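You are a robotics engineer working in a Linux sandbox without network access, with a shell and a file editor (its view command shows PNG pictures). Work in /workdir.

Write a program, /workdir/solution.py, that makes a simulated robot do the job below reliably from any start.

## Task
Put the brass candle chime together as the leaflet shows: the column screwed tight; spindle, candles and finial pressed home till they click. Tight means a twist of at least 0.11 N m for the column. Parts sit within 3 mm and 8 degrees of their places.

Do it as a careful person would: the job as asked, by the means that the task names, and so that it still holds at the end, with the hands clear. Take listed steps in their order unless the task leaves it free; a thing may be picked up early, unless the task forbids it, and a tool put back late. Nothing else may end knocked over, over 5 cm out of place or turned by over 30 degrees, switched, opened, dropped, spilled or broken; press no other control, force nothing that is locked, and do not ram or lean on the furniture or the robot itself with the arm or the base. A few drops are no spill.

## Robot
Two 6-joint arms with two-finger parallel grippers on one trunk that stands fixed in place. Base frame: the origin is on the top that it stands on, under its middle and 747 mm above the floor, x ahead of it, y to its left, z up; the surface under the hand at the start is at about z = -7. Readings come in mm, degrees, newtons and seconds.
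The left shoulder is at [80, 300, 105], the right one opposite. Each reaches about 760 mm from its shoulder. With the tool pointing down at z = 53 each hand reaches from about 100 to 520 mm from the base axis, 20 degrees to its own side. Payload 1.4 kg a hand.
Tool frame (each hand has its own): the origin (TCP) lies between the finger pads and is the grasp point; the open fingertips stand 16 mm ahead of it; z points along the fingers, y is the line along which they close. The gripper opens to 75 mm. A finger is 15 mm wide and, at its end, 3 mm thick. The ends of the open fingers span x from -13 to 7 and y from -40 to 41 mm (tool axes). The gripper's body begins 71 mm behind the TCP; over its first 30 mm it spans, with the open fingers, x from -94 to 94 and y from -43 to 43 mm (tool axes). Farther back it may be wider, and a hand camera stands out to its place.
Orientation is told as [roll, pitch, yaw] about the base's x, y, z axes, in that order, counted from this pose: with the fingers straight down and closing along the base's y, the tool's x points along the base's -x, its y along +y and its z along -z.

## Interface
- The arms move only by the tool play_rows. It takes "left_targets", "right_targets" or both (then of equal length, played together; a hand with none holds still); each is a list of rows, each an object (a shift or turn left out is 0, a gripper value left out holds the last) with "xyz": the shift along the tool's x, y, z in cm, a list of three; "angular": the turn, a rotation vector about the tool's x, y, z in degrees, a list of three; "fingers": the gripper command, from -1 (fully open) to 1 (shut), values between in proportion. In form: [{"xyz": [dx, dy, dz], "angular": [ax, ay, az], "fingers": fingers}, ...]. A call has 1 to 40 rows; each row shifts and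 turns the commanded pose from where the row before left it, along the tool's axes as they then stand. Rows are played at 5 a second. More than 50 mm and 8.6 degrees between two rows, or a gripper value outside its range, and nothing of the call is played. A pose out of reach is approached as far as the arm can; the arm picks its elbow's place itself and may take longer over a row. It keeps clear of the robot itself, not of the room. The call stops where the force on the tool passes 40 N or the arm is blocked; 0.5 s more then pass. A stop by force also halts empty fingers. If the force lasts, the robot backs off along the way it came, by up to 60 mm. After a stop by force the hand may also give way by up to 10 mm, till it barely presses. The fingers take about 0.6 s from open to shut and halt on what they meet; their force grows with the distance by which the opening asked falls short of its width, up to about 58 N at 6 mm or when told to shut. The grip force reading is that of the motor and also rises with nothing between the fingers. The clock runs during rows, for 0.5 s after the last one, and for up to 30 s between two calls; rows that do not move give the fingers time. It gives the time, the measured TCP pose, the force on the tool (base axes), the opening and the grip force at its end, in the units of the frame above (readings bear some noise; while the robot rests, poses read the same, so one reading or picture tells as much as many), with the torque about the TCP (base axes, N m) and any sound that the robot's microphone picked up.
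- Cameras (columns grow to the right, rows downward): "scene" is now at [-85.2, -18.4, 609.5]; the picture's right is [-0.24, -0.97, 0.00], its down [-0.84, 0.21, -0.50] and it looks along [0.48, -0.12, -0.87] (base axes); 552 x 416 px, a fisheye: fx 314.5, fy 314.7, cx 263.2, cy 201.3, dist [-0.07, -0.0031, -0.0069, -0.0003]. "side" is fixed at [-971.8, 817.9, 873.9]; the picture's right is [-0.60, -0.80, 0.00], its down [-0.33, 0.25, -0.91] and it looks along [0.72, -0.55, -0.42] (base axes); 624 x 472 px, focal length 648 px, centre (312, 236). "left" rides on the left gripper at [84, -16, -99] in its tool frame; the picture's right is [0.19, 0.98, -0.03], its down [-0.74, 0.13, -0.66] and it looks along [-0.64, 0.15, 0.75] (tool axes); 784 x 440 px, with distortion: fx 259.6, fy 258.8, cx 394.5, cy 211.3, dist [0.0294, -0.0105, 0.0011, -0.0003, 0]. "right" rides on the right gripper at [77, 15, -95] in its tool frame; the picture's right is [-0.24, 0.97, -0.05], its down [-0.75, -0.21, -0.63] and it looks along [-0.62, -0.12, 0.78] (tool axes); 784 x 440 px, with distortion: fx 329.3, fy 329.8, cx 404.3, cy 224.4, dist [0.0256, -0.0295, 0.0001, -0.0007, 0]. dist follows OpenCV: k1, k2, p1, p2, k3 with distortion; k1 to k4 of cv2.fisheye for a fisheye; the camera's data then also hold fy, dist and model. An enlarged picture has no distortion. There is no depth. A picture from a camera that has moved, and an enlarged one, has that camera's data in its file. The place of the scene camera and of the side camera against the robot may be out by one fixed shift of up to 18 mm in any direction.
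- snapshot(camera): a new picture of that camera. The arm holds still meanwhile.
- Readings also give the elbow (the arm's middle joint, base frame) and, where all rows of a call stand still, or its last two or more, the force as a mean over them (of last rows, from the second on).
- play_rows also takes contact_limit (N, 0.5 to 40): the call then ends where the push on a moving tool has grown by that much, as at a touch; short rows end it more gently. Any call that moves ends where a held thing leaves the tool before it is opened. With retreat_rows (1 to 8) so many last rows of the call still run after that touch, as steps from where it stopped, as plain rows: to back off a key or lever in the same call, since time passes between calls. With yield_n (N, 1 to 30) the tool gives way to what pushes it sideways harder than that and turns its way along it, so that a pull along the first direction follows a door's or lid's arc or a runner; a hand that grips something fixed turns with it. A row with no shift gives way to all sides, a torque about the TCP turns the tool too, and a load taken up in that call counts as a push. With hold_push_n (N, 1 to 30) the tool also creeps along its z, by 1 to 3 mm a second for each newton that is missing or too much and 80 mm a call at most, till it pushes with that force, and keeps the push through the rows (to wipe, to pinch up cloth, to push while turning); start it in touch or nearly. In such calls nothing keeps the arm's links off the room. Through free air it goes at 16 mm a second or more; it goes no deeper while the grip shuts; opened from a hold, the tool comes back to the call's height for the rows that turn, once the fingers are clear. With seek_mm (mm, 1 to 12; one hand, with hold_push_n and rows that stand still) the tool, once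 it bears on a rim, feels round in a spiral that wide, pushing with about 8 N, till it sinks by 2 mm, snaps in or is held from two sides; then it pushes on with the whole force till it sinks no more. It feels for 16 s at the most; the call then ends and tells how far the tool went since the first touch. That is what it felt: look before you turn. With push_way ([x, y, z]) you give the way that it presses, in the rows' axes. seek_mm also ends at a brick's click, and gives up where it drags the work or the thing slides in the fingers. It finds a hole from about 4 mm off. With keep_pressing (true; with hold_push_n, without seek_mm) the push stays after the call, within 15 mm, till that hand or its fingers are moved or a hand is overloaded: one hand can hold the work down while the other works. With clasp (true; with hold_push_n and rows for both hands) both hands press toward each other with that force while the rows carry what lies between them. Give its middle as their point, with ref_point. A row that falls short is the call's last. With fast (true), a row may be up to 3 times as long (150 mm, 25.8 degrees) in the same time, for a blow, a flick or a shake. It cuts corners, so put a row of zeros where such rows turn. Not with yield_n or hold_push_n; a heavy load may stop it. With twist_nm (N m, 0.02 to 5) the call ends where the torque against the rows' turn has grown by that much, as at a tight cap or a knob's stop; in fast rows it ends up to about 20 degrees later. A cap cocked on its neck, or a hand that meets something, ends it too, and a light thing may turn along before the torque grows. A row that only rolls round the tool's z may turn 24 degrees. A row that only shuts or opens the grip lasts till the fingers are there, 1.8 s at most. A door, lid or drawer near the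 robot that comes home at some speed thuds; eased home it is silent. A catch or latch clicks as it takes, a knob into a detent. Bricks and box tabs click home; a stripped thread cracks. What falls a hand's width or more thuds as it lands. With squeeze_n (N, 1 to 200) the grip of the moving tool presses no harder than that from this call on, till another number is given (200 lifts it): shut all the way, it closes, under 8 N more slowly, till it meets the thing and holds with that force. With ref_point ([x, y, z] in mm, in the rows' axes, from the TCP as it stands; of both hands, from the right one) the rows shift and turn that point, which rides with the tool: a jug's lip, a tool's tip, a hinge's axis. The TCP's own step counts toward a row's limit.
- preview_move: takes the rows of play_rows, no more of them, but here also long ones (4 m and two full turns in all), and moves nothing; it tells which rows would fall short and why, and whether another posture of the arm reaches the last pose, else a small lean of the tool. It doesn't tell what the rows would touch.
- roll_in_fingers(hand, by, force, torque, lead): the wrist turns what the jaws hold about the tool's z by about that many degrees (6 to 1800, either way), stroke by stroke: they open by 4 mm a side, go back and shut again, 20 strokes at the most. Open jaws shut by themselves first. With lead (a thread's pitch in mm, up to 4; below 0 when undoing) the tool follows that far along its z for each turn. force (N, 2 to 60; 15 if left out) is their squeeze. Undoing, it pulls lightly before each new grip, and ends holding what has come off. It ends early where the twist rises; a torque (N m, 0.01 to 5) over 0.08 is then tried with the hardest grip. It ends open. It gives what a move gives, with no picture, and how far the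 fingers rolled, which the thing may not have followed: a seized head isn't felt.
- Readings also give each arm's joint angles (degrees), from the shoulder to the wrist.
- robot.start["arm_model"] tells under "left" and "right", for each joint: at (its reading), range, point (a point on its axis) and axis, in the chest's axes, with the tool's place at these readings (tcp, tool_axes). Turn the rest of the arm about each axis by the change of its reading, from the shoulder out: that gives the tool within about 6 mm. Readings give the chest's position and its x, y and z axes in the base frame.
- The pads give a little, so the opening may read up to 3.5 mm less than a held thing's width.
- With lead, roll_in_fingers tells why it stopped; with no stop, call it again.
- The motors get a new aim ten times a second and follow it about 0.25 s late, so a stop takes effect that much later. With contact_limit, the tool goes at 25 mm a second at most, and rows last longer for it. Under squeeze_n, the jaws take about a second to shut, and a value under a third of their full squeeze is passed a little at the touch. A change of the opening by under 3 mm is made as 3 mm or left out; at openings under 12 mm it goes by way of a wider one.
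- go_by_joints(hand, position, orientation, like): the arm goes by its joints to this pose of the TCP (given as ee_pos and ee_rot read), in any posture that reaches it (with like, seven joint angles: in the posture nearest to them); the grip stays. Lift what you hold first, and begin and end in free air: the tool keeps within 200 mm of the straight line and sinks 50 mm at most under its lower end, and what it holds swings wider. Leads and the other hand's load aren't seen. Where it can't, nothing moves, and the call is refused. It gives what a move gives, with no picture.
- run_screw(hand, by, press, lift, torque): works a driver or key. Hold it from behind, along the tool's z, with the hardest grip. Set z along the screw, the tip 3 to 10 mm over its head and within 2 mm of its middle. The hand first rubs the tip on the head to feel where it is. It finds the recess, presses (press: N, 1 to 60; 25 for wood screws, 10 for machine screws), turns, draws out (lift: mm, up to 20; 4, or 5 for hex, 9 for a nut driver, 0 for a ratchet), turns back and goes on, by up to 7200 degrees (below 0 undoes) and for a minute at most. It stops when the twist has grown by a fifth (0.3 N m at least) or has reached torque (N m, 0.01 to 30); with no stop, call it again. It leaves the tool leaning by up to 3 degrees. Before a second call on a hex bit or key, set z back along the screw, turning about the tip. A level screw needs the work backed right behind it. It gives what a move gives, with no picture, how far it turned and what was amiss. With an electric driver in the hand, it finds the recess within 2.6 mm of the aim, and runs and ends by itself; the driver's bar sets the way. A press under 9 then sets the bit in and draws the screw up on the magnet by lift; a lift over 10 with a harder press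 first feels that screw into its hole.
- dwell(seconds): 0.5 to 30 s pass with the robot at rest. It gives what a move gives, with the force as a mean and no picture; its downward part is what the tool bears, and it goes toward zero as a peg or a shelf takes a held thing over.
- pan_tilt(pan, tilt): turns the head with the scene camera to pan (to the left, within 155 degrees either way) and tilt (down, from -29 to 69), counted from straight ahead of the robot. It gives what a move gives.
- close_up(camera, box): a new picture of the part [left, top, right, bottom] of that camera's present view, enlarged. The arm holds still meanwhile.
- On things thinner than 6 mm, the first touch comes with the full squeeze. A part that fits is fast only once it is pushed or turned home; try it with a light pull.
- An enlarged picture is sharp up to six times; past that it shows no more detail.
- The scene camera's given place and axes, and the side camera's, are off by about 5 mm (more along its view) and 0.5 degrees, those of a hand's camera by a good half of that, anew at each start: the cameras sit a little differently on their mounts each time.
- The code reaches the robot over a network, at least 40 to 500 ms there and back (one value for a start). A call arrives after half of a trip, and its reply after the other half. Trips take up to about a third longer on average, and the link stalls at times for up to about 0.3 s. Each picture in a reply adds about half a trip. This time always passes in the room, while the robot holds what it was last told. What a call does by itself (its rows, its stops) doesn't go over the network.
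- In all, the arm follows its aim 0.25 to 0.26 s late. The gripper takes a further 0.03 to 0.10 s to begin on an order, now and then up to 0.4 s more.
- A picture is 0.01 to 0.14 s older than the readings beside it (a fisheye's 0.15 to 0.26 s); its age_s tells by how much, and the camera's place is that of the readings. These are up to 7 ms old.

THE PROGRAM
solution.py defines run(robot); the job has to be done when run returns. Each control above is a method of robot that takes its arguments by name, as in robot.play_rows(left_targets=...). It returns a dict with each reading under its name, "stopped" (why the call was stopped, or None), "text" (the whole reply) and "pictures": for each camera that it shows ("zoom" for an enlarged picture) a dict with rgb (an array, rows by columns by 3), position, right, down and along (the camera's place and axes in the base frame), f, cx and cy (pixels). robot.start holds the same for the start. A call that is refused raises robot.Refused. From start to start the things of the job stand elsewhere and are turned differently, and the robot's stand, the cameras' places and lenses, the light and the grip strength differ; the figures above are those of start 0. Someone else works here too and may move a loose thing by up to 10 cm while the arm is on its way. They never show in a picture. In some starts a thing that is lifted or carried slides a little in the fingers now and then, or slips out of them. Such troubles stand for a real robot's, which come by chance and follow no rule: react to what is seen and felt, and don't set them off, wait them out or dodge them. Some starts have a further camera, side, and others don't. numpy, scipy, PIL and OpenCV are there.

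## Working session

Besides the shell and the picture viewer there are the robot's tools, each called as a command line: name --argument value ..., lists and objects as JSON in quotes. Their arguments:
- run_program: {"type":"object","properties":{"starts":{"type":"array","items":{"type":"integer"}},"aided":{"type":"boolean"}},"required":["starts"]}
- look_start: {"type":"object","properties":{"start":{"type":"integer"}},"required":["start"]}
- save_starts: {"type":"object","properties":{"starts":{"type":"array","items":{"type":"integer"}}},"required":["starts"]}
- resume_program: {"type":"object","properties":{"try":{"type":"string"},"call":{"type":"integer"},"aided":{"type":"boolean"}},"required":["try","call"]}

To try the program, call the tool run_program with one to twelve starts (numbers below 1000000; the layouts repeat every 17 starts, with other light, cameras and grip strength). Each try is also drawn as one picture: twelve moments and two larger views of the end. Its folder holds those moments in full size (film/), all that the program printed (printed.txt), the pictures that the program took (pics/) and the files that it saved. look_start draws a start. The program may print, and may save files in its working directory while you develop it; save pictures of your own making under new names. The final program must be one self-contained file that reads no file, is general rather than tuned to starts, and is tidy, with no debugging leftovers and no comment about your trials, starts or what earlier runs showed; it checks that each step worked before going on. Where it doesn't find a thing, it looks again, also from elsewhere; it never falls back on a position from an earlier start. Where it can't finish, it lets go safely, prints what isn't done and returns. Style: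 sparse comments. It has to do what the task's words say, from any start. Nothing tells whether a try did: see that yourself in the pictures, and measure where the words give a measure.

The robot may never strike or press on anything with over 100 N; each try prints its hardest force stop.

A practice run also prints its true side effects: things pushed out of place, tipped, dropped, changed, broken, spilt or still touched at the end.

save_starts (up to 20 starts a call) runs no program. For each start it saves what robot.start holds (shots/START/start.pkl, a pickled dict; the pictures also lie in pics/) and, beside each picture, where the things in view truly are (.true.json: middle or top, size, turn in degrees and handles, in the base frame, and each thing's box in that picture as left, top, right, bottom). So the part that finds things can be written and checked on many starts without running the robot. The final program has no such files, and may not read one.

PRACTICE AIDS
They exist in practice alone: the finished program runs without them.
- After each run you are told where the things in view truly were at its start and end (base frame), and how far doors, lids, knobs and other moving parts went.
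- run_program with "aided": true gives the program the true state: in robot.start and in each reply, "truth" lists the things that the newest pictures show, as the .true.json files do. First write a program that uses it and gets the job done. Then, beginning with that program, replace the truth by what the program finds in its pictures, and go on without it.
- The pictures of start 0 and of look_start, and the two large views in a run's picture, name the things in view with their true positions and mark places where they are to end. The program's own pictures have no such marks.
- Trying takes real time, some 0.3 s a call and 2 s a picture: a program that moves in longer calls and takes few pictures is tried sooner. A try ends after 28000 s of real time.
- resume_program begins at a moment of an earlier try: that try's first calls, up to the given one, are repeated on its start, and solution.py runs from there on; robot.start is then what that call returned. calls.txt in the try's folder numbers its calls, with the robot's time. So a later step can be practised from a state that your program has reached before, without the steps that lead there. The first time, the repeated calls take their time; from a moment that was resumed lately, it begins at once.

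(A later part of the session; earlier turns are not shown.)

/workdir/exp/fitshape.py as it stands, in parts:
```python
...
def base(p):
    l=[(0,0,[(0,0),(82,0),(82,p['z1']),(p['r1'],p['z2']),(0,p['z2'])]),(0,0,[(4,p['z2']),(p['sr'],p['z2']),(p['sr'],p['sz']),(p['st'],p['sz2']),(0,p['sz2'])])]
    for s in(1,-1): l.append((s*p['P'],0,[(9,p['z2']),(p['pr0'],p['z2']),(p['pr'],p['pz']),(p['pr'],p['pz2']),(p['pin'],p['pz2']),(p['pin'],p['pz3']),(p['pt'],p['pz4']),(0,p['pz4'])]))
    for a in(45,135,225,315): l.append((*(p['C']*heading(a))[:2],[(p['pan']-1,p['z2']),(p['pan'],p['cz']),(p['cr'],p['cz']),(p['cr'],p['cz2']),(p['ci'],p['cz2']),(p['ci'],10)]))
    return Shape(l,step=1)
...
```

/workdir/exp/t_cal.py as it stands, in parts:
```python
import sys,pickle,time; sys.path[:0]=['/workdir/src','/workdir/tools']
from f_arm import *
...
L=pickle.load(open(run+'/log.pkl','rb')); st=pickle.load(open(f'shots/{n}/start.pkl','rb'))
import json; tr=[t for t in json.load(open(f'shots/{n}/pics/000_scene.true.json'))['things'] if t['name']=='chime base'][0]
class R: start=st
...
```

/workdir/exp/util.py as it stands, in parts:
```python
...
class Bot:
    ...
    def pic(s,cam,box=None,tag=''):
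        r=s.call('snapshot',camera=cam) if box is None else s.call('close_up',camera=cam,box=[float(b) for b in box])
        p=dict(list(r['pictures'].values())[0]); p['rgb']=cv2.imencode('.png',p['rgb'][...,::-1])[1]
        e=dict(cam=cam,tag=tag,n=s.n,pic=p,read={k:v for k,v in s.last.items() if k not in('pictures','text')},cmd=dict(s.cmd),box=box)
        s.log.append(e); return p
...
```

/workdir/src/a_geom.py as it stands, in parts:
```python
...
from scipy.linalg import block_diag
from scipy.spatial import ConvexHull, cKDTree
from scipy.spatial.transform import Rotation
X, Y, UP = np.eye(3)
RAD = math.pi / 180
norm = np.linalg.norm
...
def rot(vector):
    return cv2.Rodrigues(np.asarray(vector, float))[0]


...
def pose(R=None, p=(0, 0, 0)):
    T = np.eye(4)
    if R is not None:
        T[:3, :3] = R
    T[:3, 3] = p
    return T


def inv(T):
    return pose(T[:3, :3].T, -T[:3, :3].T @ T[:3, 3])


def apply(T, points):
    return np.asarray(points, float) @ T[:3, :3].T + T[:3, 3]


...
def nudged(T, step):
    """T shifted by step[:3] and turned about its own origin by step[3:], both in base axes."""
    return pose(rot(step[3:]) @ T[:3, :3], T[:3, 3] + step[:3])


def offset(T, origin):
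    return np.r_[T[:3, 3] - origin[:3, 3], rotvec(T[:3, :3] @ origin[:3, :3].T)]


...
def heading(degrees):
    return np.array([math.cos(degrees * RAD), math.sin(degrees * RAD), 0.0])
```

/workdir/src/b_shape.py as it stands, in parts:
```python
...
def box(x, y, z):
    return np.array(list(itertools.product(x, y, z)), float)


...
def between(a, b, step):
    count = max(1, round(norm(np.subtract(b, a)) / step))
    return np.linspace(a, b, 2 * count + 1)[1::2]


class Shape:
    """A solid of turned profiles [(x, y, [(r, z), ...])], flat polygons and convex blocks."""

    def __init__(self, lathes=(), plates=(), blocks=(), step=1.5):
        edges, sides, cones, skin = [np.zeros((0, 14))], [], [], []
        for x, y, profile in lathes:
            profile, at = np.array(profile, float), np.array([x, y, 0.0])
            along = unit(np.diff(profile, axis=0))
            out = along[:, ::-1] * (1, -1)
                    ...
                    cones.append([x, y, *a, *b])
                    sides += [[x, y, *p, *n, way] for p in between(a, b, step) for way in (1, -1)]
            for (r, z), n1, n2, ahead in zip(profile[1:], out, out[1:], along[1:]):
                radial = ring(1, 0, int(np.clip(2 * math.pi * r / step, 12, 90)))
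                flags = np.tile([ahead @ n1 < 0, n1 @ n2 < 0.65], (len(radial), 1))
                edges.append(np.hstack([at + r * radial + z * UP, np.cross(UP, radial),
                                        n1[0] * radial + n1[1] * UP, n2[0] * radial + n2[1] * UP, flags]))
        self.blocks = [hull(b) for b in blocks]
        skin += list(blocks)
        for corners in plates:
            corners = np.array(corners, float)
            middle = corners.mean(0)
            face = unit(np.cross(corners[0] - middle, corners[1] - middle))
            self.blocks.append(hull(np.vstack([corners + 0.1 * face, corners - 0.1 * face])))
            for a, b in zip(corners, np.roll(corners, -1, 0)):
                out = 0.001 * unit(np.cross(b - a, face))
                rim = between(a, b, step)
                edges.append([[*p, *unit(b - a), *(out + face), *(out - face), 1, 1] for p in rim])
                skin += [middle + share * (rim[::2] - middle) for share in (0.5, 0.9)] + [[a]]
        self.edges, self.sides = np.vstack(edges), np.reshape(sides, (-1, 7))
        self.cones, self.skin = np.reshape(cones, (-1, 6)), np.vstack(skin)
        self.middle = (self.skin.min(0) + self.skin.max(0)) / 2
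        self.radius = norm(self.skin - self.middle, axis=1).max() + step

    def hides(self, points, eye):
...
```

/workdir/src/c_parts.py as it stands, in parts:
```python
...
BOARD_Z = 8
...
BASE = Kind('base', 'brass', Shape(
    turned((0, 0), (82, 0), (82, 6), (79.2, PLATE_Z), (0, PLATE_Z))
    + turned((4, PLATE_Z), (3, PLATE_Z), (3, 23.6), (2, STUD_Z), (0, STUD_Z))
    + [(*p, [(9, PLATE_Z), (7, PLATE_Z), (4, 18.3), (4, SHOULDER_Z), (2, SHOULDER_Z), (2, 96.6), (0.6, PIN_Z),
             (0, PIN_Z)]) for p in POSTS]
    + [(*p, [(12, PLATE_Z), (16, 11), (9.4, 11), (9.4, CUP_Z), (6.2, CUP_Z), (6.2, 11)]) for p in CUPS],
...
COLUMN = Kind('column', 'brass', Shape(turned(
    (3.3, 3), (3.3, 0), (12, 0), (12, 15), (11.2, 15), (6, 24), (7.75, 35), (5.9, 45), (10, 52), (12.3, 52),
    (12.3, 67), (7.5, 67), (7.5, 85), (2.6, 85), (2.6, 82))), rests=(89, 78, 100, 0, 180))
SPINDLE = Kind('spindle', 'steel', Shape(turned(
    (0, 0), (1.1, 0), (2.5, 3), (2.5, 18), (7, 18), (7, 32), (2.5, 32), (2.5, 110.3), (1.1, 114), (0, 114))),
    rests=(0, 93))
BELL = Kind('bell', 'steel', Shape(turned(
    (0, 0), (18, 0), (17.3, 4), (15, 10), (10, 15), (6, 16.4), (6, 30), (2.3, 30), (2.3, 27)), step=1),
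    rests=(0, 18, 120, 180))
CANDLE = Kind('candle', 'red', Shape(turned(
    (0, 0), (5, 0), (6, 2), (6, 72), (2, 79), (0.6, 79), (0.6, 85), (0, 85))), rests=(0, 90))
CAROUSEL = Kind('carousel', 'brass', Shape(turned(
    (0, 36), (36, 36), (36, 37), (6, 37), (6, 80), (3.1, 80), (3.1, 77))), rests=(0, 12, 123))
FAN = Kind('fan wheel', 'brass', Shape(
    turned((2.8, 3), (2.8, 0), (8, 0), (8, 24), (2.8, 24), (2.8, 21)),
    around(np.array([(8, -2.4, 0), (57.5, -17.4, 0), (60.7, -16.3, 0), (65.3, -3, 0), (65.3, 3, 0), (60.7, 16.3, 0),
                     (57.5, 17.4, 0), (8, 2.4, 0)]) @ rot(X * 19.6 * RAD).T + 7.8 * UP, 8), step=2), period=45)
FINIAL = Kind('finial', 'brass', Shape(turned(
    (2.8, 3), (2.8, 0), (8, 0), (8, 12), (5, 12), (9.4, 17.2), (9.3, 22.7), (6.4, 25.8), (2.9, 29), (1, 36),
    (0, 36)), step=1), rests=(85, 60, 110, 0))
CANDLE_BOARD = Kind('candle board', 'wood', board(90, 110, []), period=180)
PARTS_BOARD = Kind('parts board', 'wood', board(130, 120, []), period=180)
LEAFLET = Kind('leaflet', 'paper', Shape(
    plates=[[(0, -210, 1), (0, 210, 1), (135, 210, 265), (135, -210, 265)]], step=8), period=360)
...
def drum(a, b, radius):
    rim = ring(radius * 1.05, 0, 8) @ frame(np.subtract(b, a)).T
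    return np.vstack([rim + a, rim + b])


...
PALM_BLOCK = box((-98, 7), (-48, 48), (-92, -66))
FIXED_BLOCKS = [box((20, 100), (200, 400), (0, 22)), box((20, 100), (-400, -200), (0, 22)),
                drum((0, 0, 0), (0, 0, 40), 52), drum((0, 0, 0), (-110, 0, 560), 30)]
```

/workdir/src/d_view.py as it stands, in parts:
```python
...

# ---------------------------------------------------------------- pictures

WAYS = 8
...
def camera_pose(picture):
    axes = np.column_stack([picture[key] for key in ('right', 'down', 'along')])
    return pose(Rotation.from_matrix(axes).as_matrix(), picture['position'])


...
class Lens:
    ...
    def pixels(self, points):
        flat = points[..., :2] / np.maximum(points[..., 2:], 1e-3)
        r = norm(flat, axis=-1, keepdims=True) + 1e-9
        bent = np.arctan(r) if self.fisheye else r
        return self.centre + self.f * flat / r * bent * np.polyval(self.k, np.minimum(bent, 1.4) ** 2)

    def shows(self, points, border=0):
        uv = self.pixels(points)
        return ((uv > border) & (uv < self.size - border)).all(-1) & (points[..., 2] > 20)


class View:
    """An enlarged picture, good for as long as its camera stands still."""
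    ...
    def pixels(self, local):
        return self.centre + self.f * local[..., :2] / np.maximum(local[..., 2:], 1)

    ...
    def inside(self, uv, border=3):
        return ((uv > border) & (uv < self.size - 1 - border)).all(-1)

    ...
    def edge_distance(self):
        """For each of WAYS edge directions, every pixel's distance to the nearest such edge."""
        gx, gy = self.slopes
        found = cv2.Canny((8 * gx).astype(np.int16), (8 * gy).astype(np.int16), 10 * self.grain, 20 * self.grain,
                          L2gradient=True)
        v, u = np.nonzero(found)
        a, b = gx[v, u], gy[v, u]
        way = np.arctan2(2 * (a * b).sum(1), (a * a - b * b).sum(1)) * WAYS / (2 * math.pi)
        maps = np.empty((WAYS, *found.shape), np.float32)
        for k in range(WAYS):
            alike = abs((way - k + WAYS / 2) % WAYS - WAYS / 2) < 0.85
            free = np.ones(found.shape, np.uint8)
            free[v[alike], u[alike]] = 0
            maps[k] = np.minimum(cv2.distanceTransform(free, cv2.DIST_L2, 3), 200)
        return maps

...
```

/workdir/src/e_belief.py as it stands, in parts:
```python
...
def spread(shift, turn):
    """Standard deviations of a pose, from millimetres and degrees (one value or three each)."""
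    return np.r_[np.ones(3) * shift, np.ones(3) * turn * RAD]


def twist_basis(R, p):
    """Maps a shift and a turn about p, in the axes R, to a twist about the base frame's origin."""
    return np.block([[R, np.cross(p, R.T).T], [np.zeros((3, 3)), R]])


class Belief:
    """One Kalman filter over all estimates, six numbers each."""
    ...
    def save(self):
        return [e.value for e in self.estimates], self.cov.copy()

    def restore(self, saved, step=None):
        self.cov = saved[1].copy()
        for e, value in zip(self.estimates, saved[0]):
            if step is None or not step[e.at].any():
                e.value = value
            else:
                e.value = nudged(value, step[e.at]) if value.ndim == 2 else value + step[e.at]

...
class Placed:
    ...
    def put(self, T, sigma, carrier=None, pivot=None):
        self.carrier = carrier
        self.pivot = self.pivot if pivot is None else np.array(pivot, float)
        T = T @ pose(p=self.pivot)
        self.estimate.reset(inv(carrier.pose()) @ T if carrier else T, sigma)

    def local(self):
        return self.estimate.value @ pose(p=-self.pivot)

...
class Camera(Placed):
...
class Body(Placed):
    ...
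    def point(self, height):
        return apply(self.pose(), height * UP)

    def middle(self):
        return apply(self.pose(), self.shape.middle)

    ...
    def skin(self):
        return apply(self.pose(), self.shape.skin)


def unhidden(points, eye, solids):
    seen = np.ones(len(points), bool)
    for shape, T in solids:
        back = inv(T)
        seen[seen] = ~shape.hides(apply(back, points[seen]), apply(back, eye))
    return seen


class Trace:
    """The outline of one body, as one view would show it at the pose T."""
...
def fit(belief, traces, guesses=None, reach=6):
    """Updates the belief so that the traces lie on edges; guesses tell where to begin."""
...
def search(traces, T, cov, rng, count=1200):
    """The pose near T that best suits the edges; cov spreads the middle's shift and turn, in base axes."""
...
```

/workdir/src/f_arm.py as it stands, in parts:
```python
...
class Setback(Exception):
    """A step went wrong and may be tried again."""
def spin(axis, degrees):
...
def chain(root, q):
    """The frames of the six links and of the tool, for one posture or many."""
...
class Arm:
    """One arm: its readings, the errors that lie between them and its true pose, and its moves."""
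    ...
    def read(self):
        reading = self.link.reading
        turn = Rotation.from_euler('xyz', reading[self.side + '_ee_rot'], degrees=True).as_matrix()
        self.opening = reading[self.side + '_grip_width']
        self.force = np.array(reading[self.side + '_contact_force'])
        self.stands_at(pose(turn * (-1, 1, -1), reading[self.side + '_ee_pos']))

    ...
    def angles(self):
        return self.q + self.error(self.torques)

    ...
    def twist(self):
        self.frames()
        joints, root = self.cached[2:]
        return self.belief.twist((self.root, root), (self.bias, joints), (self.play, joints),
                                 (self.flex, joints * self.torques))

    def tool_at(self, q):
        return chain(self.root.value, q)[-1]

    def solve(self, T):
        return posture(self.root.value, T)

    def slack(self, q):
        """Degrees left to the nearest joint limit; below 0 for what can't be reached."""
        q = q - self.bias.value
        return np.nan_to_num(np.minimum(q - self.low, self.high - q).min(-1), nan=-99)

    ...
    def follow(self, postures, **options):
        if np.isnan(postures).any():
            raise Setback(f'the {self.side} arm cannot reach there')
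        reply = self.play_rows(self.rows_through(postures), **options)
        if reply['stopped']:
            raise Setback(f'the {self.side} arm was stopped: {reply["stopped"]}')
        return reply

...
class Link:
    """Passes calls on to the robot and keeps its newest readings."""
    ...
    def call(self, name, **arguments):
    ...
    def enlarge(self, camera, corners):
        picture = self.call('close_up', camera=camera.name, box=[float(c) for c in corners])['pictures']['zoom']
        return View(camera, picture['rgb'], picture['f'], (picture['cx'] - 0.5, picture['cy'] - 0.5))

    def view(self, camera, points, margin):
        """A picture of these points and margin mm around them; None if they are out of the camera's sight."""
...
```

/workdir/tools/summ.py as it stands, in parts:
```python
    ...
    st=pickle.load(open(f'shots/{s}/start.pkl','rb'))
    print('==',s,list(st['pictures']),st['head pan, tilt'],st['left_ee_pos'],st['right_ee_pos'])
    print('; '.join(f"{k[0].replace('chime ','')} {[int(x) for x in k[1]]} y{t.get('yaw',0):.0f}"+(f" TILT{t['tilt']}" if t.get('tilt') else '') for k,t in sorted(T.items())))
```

View /workdir/v/a.png

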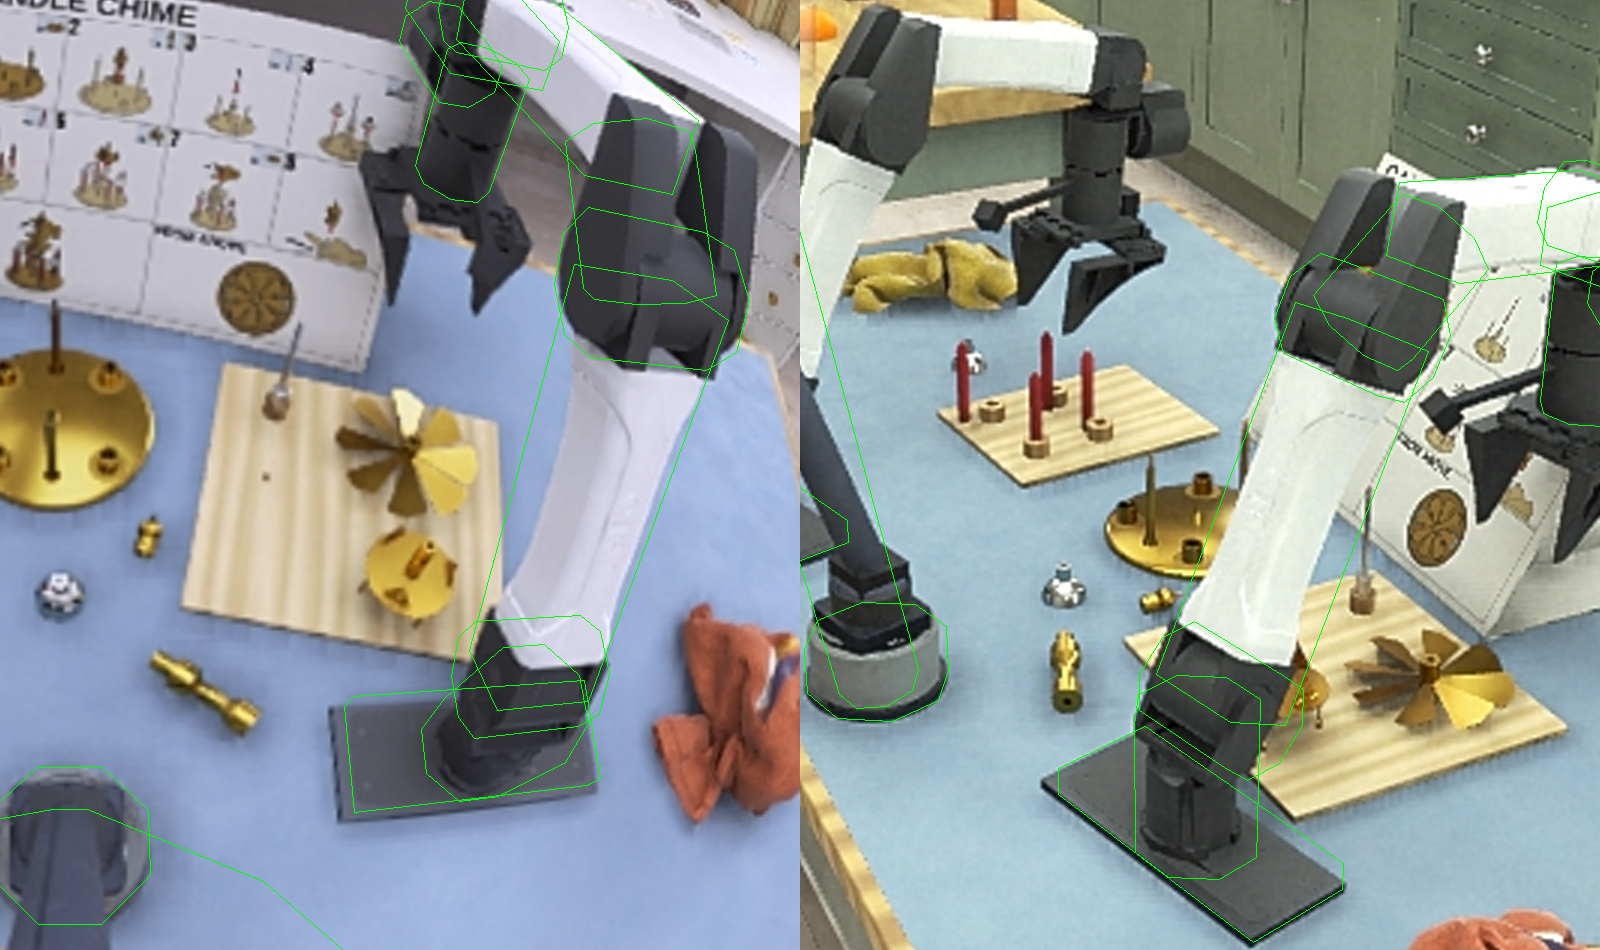

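```bash
cd /workdir; python3 - <<'E'
import re
def sub(f,a,b):
    s=open(f).read(); assert a in s,(f,a); open(f,'w').write(s.replace(a,b))
sub('src/c_parts.py','''box((20, 100), (200, 400), (0, 22)), box((20, 100), (-400, -200), (0, 22)),
                drum((0, 0, 0), (0, 0, 40), 52), drum((0, 0, 0), (-110, 0, 560), 30)]''','''box((18, 102), (180, 402), (-10, 2)), box((18, 102), (-402, -180), (-10, 2)),
                drum((0, 0, -10), (0, 0, 55), 54), drum((0, 0, 50), (-70, 0, 330), 34)]''')
sub('src/d_view.py','maps = np.empty((WAYS, *found.shape), np.float32)','maps = np.empty((WAYS, *found.shape), np.uint8)')
sub('src/d_view.py','np.minimum(cv2.distanceTransform(free, cv2.DIST_L2, 3), 200)','cv2.convertScaleAbs(cv2.distanceTransform(free, cv2.DIST_L2, 3))')
sub('src/b_shape.py','''        skin += list(blocks)
''','''        self.corners = np.vstack([np.zeros((0, 3)), *blocks])
        for corners, planes in zip(blocks, self.blocks):
            chords = np.vstack([corners] + [between(a, b, 12) for a, b in itertools.combinations(corners, 2)])
            skin.append(thinned(chords[(chords @ planes[:, :3].T + planes[:, 3]).max(1) > -1], 14))
''')
sub('src/b_shape.py','''np.reshape(cones, (-1, 6)), np.vstack(skin)
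        self.middle = (self.skin.min(0) + self.skin.max(0)) / 2
        self.radius = norm(self.skin - self.middle, axis=1).max() + step
''','''np.reshape(cones, (-1, 6)), thinned(skin, 2 + 1.5 * step)
        self.middle = (skin.min(0) + skin.max(0)) / 2
        self.radius = norm(skin - self.middle, axis=1).max()
        self.cage = box(*zip(skin.min(0), skin.max(0)))

    @cached_property
    def faces(self):
        most = max(len(b) for b in self.blocks)
        return np.stack([np.resize(b, (most, 4)) for b in self.blocks], 1).astype(np.float32)

    def distance(self, points):
        """No more than each point's distance from the blocks; below 0 inside."""
        faces = self.faces.reshape(-1, 4)
        heights = faces[:, :3] @ points.T.astype(np.float32) + faces[:, 3:]
        return heights.reshape(*self.faces.shape[:2], -1).max(0).min(0)
''')
sub('src/b_shape.py','''        self.cones, self.skin =''','''        skin = np.vstack([self.corners, self.edges[:, :3], *skin])
        self.cones, self.skin =''')
sub('src/b_shape.py','''class Shape:''','''def thinned(points, size):
    return points[np.unique(np.round(points / size), axis=0, return_index=True)[1]]


class Shape:''')
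E
cat > tools/ed.py <<'E'
def sub(f,a,b,n=1):
    f='/workdir/src/'+f if '/' not in f else f
    s=open(f).read(); assert s.count(a)>=1,('missing',f,a); assert n==0 or s.count(a)==n,('count',s.count(a),f,a); open(f,'w').write(s.replace(a,b))
def redef(f,name,text):
    """replace def/class `name` (as the header begins, e.g. 'def fit(') by text"""
    f='/workdir/src/'+f if '/' not in f else f
    L=open(f).read().split('\n'); I=[i for i,l in enumerate(L) if l.strip().startswith(name)]; assert len(I)==1,(name,I)
    i=I[0]; ind=len(L[i])-len(L[i].lstrip()); j=i+1
    while j<len(L) and (not L[j].strip() or len(L[j])-len(L[j].lstrip())>ind): j+=1
    while not L[j-1].strip(): j-=1
    if not text.strip():
        while j<len(L) and not L[j].strip(): j+=1
        L[i:j]=[]
    else: L[i:j]=text.strip('\n').split('\n')
    open(f,'w').write('\n'.join(L))
E
cat > src/g_space.py <<'E'
from f_arm import *  # DEV


# ---------------------------------------------------------------- keeping clear

LEVERS = np.array([7, 6.5, 5.5, 4, 3, 2.4])     # mm that the hand's parts go for a degree of each joint
HOME = np.array([0, -20, 0, 72, 0, 0.0])
FAR = 30


def travel(a, b):
    return norm((b - a) * LEVERS, axis=-1)


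def line(a, b, step):
    gap = offset(b, a)
    count = int(max(norm(gap[:3]), 150 * norm(gap[3:])) / step) + 1
    return np.array([nudged(a, gap * (k + 1) / count) for k in range(count)])


class Space:
    """What one arm has to keep clear of. It may touch the target with its fingers, and mates with its load."""

    def __init__(self, cell, arm, opening=None, target=None, mates=(), alone=False):
        self.cell, self.arm = cell, arm
        self.opening = arm.opening if opening is None else opening
        self.load = arm.held and apply(arm.held.local(), arm.held.shape.skin)
        self.target = target and target.skin()
        clouds = [(apply(T, shape.skin), 22, None) for other in cell.arms if other is not arm
                  for shape, T in other.solids()[:1 if alone else None]]
        clouds += [(FIXED.skin, 4, None), *[(points, 0, None) for points in cell.clutter]]
        clouds += [(b.skin(), 8 * (b.kind is LEAFLET), b) for b in cell.bodies
                   if b.known and b not in (target, arm.held)]
        self.points = np.vstack([c[0] for c in clouds])
        self.margins = np.concatenate([np.full(len(c[0]), c[1]) for c in clouds])
        self.foreign = np.concatenate([np.full(len(c[0]), c[2] not in mates) for c in clouds])
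        self.columns = np.ascontiguousarray(self.points.T)

    @cached_property
    def tree(self):
        return cKDTree(self.points[self.foreign])

    def load_clearance(self, points):
        distance, index = self.tree.query(points, distance_upper_bound=2 * FAR)
        near = np.isfinite(distance)
        return (distance[near] - self.margins[self.foreign][index[near]]).min(initial=FAR)

    def clearance(self, q):
        """The least room round the arm in mm, up to FAR."""
        if self.arm.slack(q) < 1:
            return -FAR
        frames = chain(self.arm.root.value, q)
        solids = self.arm.solids(frames, self.opening)
        corners = [apply(T, shape.corners) for shape, T in solids]
        low = np.vstack(corners[2:])
        room = min(FAR, (low[:, 2] - self.cell.floor(low)).min())
        for (shape, T), points in zip(solids[1:], corners[1:]):
            near = ((self.columns > points.min(0)[:, None] - FAR) & (self.columns < points.max(0)[:, None] + FAR)).all(0)
            if near.any():
                room = min(room, (shape.distance(apply(inv(T), self.points[near])) - self.margins[near]).min())
        hand = np.vstack(corners[-3:])
        if self.load is not None:
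            load = apply(frames[-1], self.load)
            room = min(room, self.load_clearance(load), (load[:, 2] - self.cell.floor(load)).min())
            hand = np.vstack([hand, load[::4]])
        for shape, T in solids[:3]:
            room = min(room, shape.distance(apply(inv(T), hand)).min() - 6)
        if self.target is not None:
            for shape, T in solids[-3:]:
                room = min(room, 3 * shape.distance(apply(inv(T), self.target)).min())
        return room

    def along(self, poses):
        return min(self.clearance(q) for q in self.arm.solve(np.array(poses)))

    def above(self, q):
        """Postures with the tool higher up, leaning outward where it has to."""
        T = self.arm.tool_at(q)
        sideways = np.cross(heading(q[0]), UP)
        for rise, back in ((35, 0), (80, 0), (140, 0), (200, 30), (60, 60)):
            shift = rise * UP - back * heading(q[0])
            tries = self.arm.solve(np.array([nudged(T, np.r_[shift, sideways * a * RAD]) for a in range(0, 60, 8)]))
            yield from tries[self.arm.slack(tries) > 3][:1]

    def route(self, start, goal):
        """Postures that lead from start to goal by clear, straight steps of the joints; None if there are none."""
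        ends = [(q, self.clearance(q) - 1.5) for q in (start, goal)]

        def free(q):
            return self.clearance(q) > min(14, *(room + 0.1 * travel(q, end) for end, room in ends))

        def open_between(a, b):
            steps = np.linspace(a, b, int(travel(a, b) / 16) + 3)[1:-1]
            return all(map(free, steps[len(steps) // 2::4])) and all(map(free, steps))

        if open_between(start, goal):
            return [start, goal]
        seeds = [*self.above(start), *self.above(goal)]
        seeds += [HOME + q * (1, 0, 0, 0, keep, 1) for q in np.linspace(start, goal, 3) for keep in (0, 1)]
        nodes, checked = [start, goal, *filter(free, seeds)], {}
        for scatter in (8, 15, 25, 35):
            cost = travel(np.array(nodes)[:, None], np.array(nodes)) + 20
            for _ in range(60):
                for (i, j), passable in checked.items():
                    cost[i, j] = cost[j, i] = cost[i, j] * passable
                came, way = dijkstra(cost, indices=1, return_predecessors=True)[1], [0]
                while came[way[-1]] >= 0:
                    way.append(came[way[-1]])
                if len(way) == 1:
                    break
                for i, j in map(sorted, zip(way, way[1:])):
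                    if (i, j) not in checked:
                        checked[i, j] = open_between(nodes[i], nodes[j])
                    if not checked[i, j]:
                        break
                else:
                    return [nodes[i] for i in way]
            nodes += filter(free, [q + self.cell.rng.normal(0, scatter, 6) for q in seeds + 4 * [start, goal]])
        return None


def paced(way, stride=42):
    """Postures along a route, one for each row, easing in and out."""
    marks = np.r_[0, np.cumsum([max(travel(a, b), 5.2 * abs(b - a).max()) + 1e-6 for a, b in zip(way, way[1:])])]
    count = int(marks[-1] / stride) + 4
    speed = np.minimum(np.minimum(np.arange(count), np.arange(count)[::-1]) + 0.6, 3.2)
    places = np.cumsum(speed) / speed.sum() * marks[-1]
    return np.column_stack([np.interp(places, marks, joint) for joint in np.transpose(way)])
E
sed -i 's/^from scipy.spatial import/from scipy.sparse.csgraph import dijkstra\nfrom scipy.spatial import/' src/a_geom.py
python3 - <<'E'
import sys; sys.path.insert(0,'/workdir/tools')
from ed import *
sub('c_parts.py','''FIXED_BLOCKS = [box''','''FIXED = Shape(blocks=[box''')
sub('c_parts.py','''                drum((0, 0, -10), (0, 0, 55), 54), drum((0, 0, 50), (-70, 0, 330), 34)]''','''                      drum((0, 0, -10), (0, 0, 55), 54), drum((0, 0, 50), (-70, 0, 330), 34)])''')
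E
cat > src/i_cell.py <<'E'
from g_space import *  # DEV
import dev  # DEV


# ---------------------------------------------------------------- the workplace: looking and moving about

FINGERTIP = np.array([4.5, 1.4, 15.5])


class Cell:
    def __init__(self, robot):
        self.link, self.belief, self.rng = Link(robot), Belief(), np.random.default_rng(1)
        self.arms = self.link.arms = [Arm(self.link, self.belief, side) for side in ('left', 'right')]
        self.bodies = [Body(self.belief, kind) for kind in (
            LEAFLET, BASE, PARTS_BOARD, CANDLE_BOARD, FAN, CAROUSEL, COLUMN, *[CANDLE] * 4, FINIAL, BELL, BELL, SPINDLE)]
        self.base, self.boards = self.bodies[1], self.bodies[2:4]
        self.clutter = []
        self.link.call('pan_tilt', pan=0, tilt=55)
        picture = self.link.call('snapshot', camera='scene')['pictures']['scene']
        self.head = Camera(self.belief, 'scene', picture, camera_pose(picture), spread(10, 0.6))

    def all(self, kind):
        return [b for b in self.bodies if b.kind is kind]

    def other(self, arm):
        return self.arms[arm is self.arms[0]]

    def table(self):
        return self.base.point(0)[2]

    def floor(self, points):
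        """The height of the table or board under each point."""
        height = np.zeros(len(points))
        for b in self.boards:
            if b.known:
                height[(abs(apply(inv(b.pose()), points)[:, :2]) < b.shape.cage[-1, :2] + 2).all(1)] = BOARD_Z
        return self.table() + height

    def solids(self, but=(), arms=None):
        found = [(b.shape, b.pose()) for b in self.bodies if b.known and b not in but]
        return found + [s for arm in (self.arms if arms is None else arms) for s in arm.solids()]

    def doubt(self, body, camera):
        """Covariance of the body's middle and turn against the camera."""
        J = np.linalg.solve(twist_basis(np.eye(3), body.middle()), body.twist() - camera.twist())
        return J @ self.belief.cov @ J.T

    def traces(self, views, body, T=None):
        solids = self.solids([body])
        found = [Trace(view, body, body.pose() if T is None else T, solids) for view in views if view]
        return [t for t in found if len(t) >= 20]

    def go(self, arm, q, **allowed):
        way = Space(self, arm, **allowed).route(arm.angles(), q)
        if way is None:
            raise Setback(f'no clear way for the {arm.side} arm')
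        arm.follow([*paced(way), q])

    def park(self, arm):
        self.go(arm, HOME + (-80 * arm.inward, 10, 0, 0, 0, 0))

    def viewpoints(self, arm, middle, near, far, low, high, count=4000):
        """Random postures whose camera sees the middle past the fingers, with the ways from it to the camera."""
        def draw(a, b):
            return self.rng.uniform(a, b, count)
        outward = spin(2, draw(0, 360)) @ spin(1, 90 - draw(low, high))
        eyes = outward @ spin(0, 180) @ spin(2, draw(0, 360)) @ spin(1, draw(-30, 30)) @ spin(0, draw(-24, -8))
        eyes[:, :3, 3] = middle + outward[:, :3, 2] * draw(near, far)[:, None]
        q = arm.solve(eyes @ inv(arm.camera.local()))
        good = (arm.slack(q) > 5) & (abs(q[:, 4]) < 65)
        return q[good], eyes[good, :3, 3] - middle

    def sees(self, arm, q, points, but=(), solids=None):
        """The share of the points that the arm's camera would see from the posture q."""
        frames = chain(arm.root.value, q)
        eye = frames[-1] @ arm.camera.local()
        solids = self.solids(but, [self.other(arm)]) if solids is None else solids
        shown = arm.camera.lens.shows(apply(inv(eye), points), 12)
        return (shown & unhidden(points, eye[:3, 3], solids + arm.solids(frames))).mean()

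    def go_to_best(self, arm, postures, costs, test):
        """Takes the cheapest posture that is clear, passes the test and can be got to."""
        space, failures = Space(self, arm), 0
        for q in postures[np.argsort(costs)[:300]]:
            if failures < 3 and space.clearance(q) > 22 and test(q):
                way = space.route(arm.angles(), q)
                if way:
                    arm.follow([*paced(way), q])
                    return True
                failures += 1
        return False

    def rise(self):
        for arm in self.arms:
            T = arm.pose()
            way = arm.solve(np.array([T, nudged(T, np.r_[0, 0, 50, 0, -14 * RAD, 0])]))
            arm.follow(paced([*way, HOME, HOME + (-80 * arm.inward, 10, 0, 0, 0, 0)]))

    def sight_base(self, camera):
        """Ties a camera to the base."""
        doubt = self.doubt(self.base, camera) + np.diag(spread(0.7, 0.2) ** 2)
        views = [self.link.view(camera, self.base.skin(), 5 + 2 * math.sqrt(doubt.diagonal()[:3].max()))]
        traces = self.traces(views, self.base)
        if not traces:
            return False
        T = max((search(traces, self.base.pose(), doubt, self.rng) for _ in range(2)), key=lambda s: s[1])[0]
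        dev.log('sight', camera.name, offset(T, self.base.pose())[:3], np.sqrt(doubt.diagonal()[:3]))  # DEV
        saved, traces = self.belief.save(), self.traces(views, self.base, T)
        fit(self.belief, traces, {self.base: T})
        dev.show(traces, 'base')  # DEV
        if traces[0].support < 0.5:
            self.belief.restore(saved)
        return traces[0].support >= 0.5

    def calibrate(self, arm):
        """Learns the arm's errors by looking at the base from postures that differ widely."""
        postures, _ = self.viewpoints(arm, self.base.point(25), 190, 400, 28, 85, 12000)
        tools = arm.tool_at(postures)[:, :3, 3]
        postures = postures[(tools[:, 2] > self.table() + 150) & (tools[:, 2] < 300)]
        marks, visited, good = self.base.skin()[::25], [], 0
        while good < 6 and len(visited) < 12:
            costs = 0.05 * travel(postures, arm.angles())
            if visited:
                costs -= norm((postures[:, None] - visited) * (1.5, 1, 1, 1, 1, 0.7), axis=2).min(1)
            if not self.go_to_best(arm, postures, costs, lambda q: self.sees(arm, q, marks, [self.base]) > 0.75):
                break
            visited.append(arm.angles())
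            good += self.sight_base(arm.camera)
        if good < 4:
            raise Setback(f'the {arm.side} camera could not be tied to the base')

    def panorama(self):
        """One sharp picture of the whole table, joined from the head's enlarged ones."""
        f, (left, top, right, bottom) = 800, (-1.02, -0.6, 1.02, 0.44)
        centre = -f * np.array([left, top])
        rgb = np.zeros((round(f * (bottom - top)), round(f * (right - left)), 3), np.uint8)
        for xs, ys in [((-0.6, 0.6), (top, 0))] + [((x - 0.34, x + 0.34), (-0.24, 0.42)) for x in (-0.66, 0.66, 0)]:
            uv = self.head.lens.pixels(box(np.linspace(*xs, 5), np.linspace(*ys, 5), [1]))
            tile = self.link.enlarge(self.head, np.clip([uv.min(0), uv.max(0)], 0, self.head.lens.size - 1).ravel())
            warp = np.column_stack([np.eye(2) * f / tile.f, centre - tile.centre * f / tile.f])
            cv2.warpAffine(tile.rgb, warp, rgb.shape[1::-1], rgb, cv2.INTER_CUBIC, cv2.BORDER_TRANSPARENT)
        return View(self.head, rgb, f, centre)
E
cat > src/dev.py <<'E'
"""Development aids; never part of the final program."""
import os,pickle,time,copy,resource
import numpy as np, cv2
cv2.setNumThreads(1)
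np.set_printoptions(precision=2,suppress=True,linewidth=200)
S=dict(n=0,k=0,t0=time.time(),truth={},sim=0,out='.',echo=False,views=[])
def fmt(x):
    if isinstance(x,(float,np.floating)): return '%.2f'%x
    if isinstance(x,(list,tuple)): return '['+' '.join(fmt(y) for y in x)+']'
    return str(x)
def log(*a):
    s='%d|%d|%d '%(S['n'],time.time()-S['t0'],time.process_time())+' '.join(fmt(x) for x in a)
    if S['echo']: print(s)
    else: open(S['out']+'/log.txt','a').write(s+'\n')
def draw(traces):
    ims={}
    for t in traces:
        im=ims.setdefault(id(t.view),np.ascontiguousarray(t.view.rgb[...,::-1]))
        uv=t.pixels(t.body.pose())[0]
        for a,h in zip(uv,getattr(t,'hits',np.ones(len(uv)))): cv2.circle(im,tuple((a*16).clip(-1e6,1e6).astype(int)),14,(0,255,0) if h else (255,0,255),-1,16,4)
    return list(ims.values())
def show(traces,tag):
    S['k']+=1; ims=draw(traces)
    log('  fit',tag,'#%d'%S['k'],' '.join('%s/%s:%.2f(%d)'%(t.view.camera.name[0],t.body.kind.name[:4],t.support,len(t)) for t in traces))
    if ims:
        os.makedirs(S['out']+'/dbg',exist_ok=True)
        im=np.hstack([cv2.resize(i,(i.shape[1]*443//i.shape[0],443),interpolation=cv2.INTER_AREA) for i in ims])
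        cv2.imwrite(S['out']+'/dbg/%03d_c%d_%s.jpg'%(S['k'],S['n'],tag.replace(' ','_')),im,[1,88])
class Tap:
    """Counts calls and records replies."""
    def __init__(s,robot):
        s.start=robot.start; s.Refused=robot.Refused; s._r=robot; S['truth']=robot.start.get('truth')
        s._f=open('replies.pkl','wb'); s._rec('start',{},robot.start)
    def _rec(s,name,k,r):
        r=dict(r)
        if 'pictures' in r: r['pictures']={c:dict(p,rgb=p['rgb'].shape) for c,p in r['pictures'].items()}
        pickle.dump((S['n'],name,k,r),s._f); s._f.flush()
    def __getattr__(s,name):
        if name.startswith('_'): raise AttributeError(name)
        def f(**k):
            S['n']+=1
            try: r=getattr(s._r,name)(**k)
            except s.Refused as e: log('REFUSED',name,e); s._rec(name,k,{'refused':str(e)}); raise
            s._rec(name,k,r)
            if r.get('truth'): S['truth']=r['truth']
            odd=[l for l in r['text'].split('\n') if not l.startswith(('left_','right_','time_s','chest','head pan','taken')) and 'joints allow' not in l and 'of its own' not in l]
            if odd or r['stopped']: log('  >>',name,r['stopped'],odd)
            return r
        return f
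def mem(): return resource.getrusage(resource.RUSAGE_SELF).ru_maxrss//1024
E
cat > solution.py <<'E'
import sys,pickle,json,glob,os; sys.path.insert(0,'/workdir/src')
from i_cell import *
def run(robot):
    n=int(os.getcwd().split('start')[-1])
    c=Cell(dev.Tap(robot)); head0=c.head.pose(); c.rise(); v=c.panorama()
    cv2.imwrite('pano.png',v.rgb[...,::-1])
    truth=c.link.call('snapshot',camera='scene')['truth']
    for a in c.arms: c.link.view(a.camera,apply(a.pose(),box([4],[-40,40],[15])),12)
    left=list(truth)
    for b in c.bodies:
        t=[t for t in left if t['name'].endswith(b.kind.name)]
        if not t: continue
        t=t[0]; left.remove(t)
        R=rot(UP*(t['yaw']+90*(b.kind is LEAFLET))*RAD)
        p=np.array(t['centre'])-R@b.shape.middle
        if b.kind is LEAFLET: p=p-R@[29,0,0]
        if b in c.boards: p[2]=t['foot_top_z'][0]
        b.put(pose(R,p),spread(10,(0.01,0.01,2))); b.known=True
    c.sight_base(c.head)
    for a in c.arms:
        c.calibrate(a); c.park(a)
        dev.log(a.side,'root',offset(a.root.value,a.mount)/spread(1,1),'bias',a.bias.value,'flex',a.flex.value)
    dev.log('base',c.base.pose()[:3,3]+50*UP-[t for t in truth if t['name']=='chime base'][0]['centre'],'head',offset(c.head.pose(),head0)/spread(1,1),dev.mem())
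    pickle.dump(dict(f=v.f,centre=v.centre,head0=head0,head=c.head.pose(),base=c.base.pose(),truth=truth),open('pano.pkl','wb'))
E
```

```text
(no output)
```

run_program --starts '[17]' --aided true

```text
start 17: the program ran to its end; ended at 145 s after 49 calls; force stops 0; side effects: none; picture: runs/008_start17/film.png
truly, at the start (base frame, mm): chime base middle [267.0, -133.0, 43.0], turned 76.0 degrees; boat carousel middle [148.0, -434.0, 33.0], turned -176.0 degrees; fan wheel middle [325.0, -442.0, 13.0], turned -73.0 degrees; bell middle [357.0, 238.0, 8.0], turned 14.0 degrees; bell middle [339.0, 19.0, 16.0], turned -107.0 degrees; column middle [105.0, -534.0, 5.0], turned -136.0 degrees; spindle middle [359.0, -294.0, 58.0], turned -84.0 degrees; finial middle [276.0, -251.0, 9.0], turned 92.0 degrees; chime candle middle [192.0, 123.0, 43.0], turned 101.0 degrees; chime candle middle [249.0, 136.0, 43.0], turned -118.0 degrees; chime candle middle [177.0, 47.0, 43.0], turned 120.0 degrees; chime candle middle [243.0, 28.0, 43.0], turned -95.0 degrees; brass parts board middle [293.0, -381.0, 5.0], turned -84.0 degrees; leaflet middle [529.0, -116.0, 125.0], turned -84.0 degrees; candle board middle [248.0, 91.0, 5.0], turned -91.0 degrees; yellow napkin middle [251.0, 529.0, 8.0], its own corners [[134.0, 572.0, -3.0], [172.0, 485.0, -7.0], [310.0, 434.0, -4.0], [282.0, 587.0, -3.0]], 33% lying open
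truly, at the end (base frame, mm): chime base middle [267.0, -133.0, 43.0], turned 76.0 degrees; boat carousel middle [148.0, -434.0, 33.0], turned -176.0 degrees; fan wheel middle [325.0, -442.0, 13.0], turned -73.0 degrees; bell middle [357.0, 238.0, 8.0], turned 14.0 degrees; bell middle [339.0, 19.0, 16.0], turned -107.0 degrees; column middle [105.0, -534.0, 5.0], turned -136.0 degrees; spindle middle [359.0, -294.0, 58.0], turned -84.0 degrees; finial middle [276.0, -251.0, 9.0], turned 92.0 degrees; chime candle middle [192.0, 123.0, 43.0], turned 101.0 degrees; chime candle middle [249.0, 136.0, 43.0], turned -118.0 degrees; chime candle middle [177.0, 47.0, 43.0], turned 120.0 degrees; chime candle middle [243.0, 28.0, 43.0], turned -95.0 degrees; yellow napkin middle [251.0, 529.0, 8.0], its own corners [[134.0, 572.0, -3.0], [172.0, 485.0, -7.0], [310.0, 434.0, -4.0], [282.0, 587.0, -3.0]], 33% lying open; orange t-shirt middle [184.0, -787.0, 28.0], its own corners (two of the hem, then the upper outer ends) [[139.0, -794.0, -4.0], [180.0, -800.0, -6.0], [232.0, -858.0, -6.0], [161.0, -686.0, -6.0]], the middle of its top edge [237.0, -771.0, -1.0], 20% lying open; brass parts board middle [293.0, -381.0, 5.0], turned -84.0 degrees
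```

```bash
cd /workdir; cat runs/008*/log.txt; ls runs/008*/pics | head -30 | tr '\n' ' '; tail -2 runs/008*/calls.txt
```

```text
12|17|0 sight scene [-4.1   0.93  7.08] [15.45 15.8  14.67]
12|17|0   fit base #1 s/base:0.82(260)
14|22|0 sight left [-6.31  3.81  5.08] [18.1  13.25 20.17]
14|22|0   fit base #2 l/base:0.82(260)
17|33|0 sight left [  6.29   7.6  -12.06] [9.55 7.05 9.74]
17|33|0   fit base #3 l/base:0.80(259)
19|38|1 sight left [ 1.56 -0.35  5.6 ] [2.12 2.75 4.66]
19|38|1   fit base #4 l/base:0.86(237)
21|45|1 sight left [-2.95 -2.4  -1.53] [2.25 1.54 1.99]
21|45|1   fit base #5 l/base:0.79(260)
23|49|1 sight left [1.13 0.54 1.44] [1.32 1.17 1.33]
23|49|1   fit base #6 l/base:0.68(250)
25|55|1 sight left [ 1.22  1.65 -0.8 ] [1.45 0.96 1.06]
25|55|1   fit base #7 l/base:0.78(252)
27|64|1 left root [-1.21 -0.13  0.49 -0.08 -0.95 -0.09] bias [-0.43  0.38  0.18 -3.52  2.29 -1.99] flex [0.   0.04 0.05 0.29 0.47 0.29]
29|68|1 sight right [-26.39 -19.41 -18.11] [15.34 13.88 17.8 ]
29|68|1   fit base #8 r/base:0.78(258)
32|80|1 sight right [ -8.38  -7.75 -10.76] [10.23 10.91  7.83]
32|80|1   fit base #9 r/base:0.15(201)
35|91|1 sight right [-16.86  43.15  10.7 ] [5.55 7.54 6.29]
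35|91|1   fit base #10 r/base:0.35(252)
37|97|1 sight right [10.67 41.16 16.22] [10.15  9.51  5.51]
37|97|1   fit base #11 r/base:0.83(243)
39|102|1 sight right [-12.5   19.05   0.52] [2.65 3.99 1.28]
39|102|1   fit base #12 r/base:0.89(259)
41|107|1 sight right [-0.07 -2.1   1.77] [1.57 1.6  1.28]
41|107|2   fit base #13 r/base:0.83(252)
43|111|2 sight right [ 3.08  0.03 -0.17] [1.02 1.18 1.53]
43|111|2   fit base #14 r/base:0.18(196)
46|122|2 sight right [ 4.96 -1.72  5.27] [1.23 1.   1.54]
46|122|2   fit base #15 r/base:0.53(219)
48|127|2 sight right [1.48 0.5  1.33] [0.98 1.02 0.97]
48|127|2   fit base #16 r/base:0.75(260)
49|132|2 right root [ 6.65  1.46 -4.87 -0.49 -1.38 -0.48] bias [-2.23  0.65 -0.42  5.14  2.15 -2.28] flex [0.   0.03 0.05 0.32 0.31 0.32]
49|132|2 base [-9.14 -5.7   4.09] head [ 4.95  3.7  -5.6   0.12  0.24 -2.11] 135
000_left.json 000_left.png 000_right.json 000_right.png 000_scene.json 000_scene.png 000_side.json 000_side.png 002_scene.json 002_scene.png 007_zoom.json 007_zoom.png 008_zoom.json 008_zoom.png 009_zoom.json 009_zoom.png 010_zoom.json 010_zoom.png 011_scene.json 011_scene.png 012_zoom.json 012_zoom.png 013_zoom.json 013_zoom.png 014_zoom.json 014_zoom.png 017_zoom.json 017_zoom.png 021_zoom.json 021_zoom.png 48 138.4 s close_up
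49 145.3 s play_rows
```

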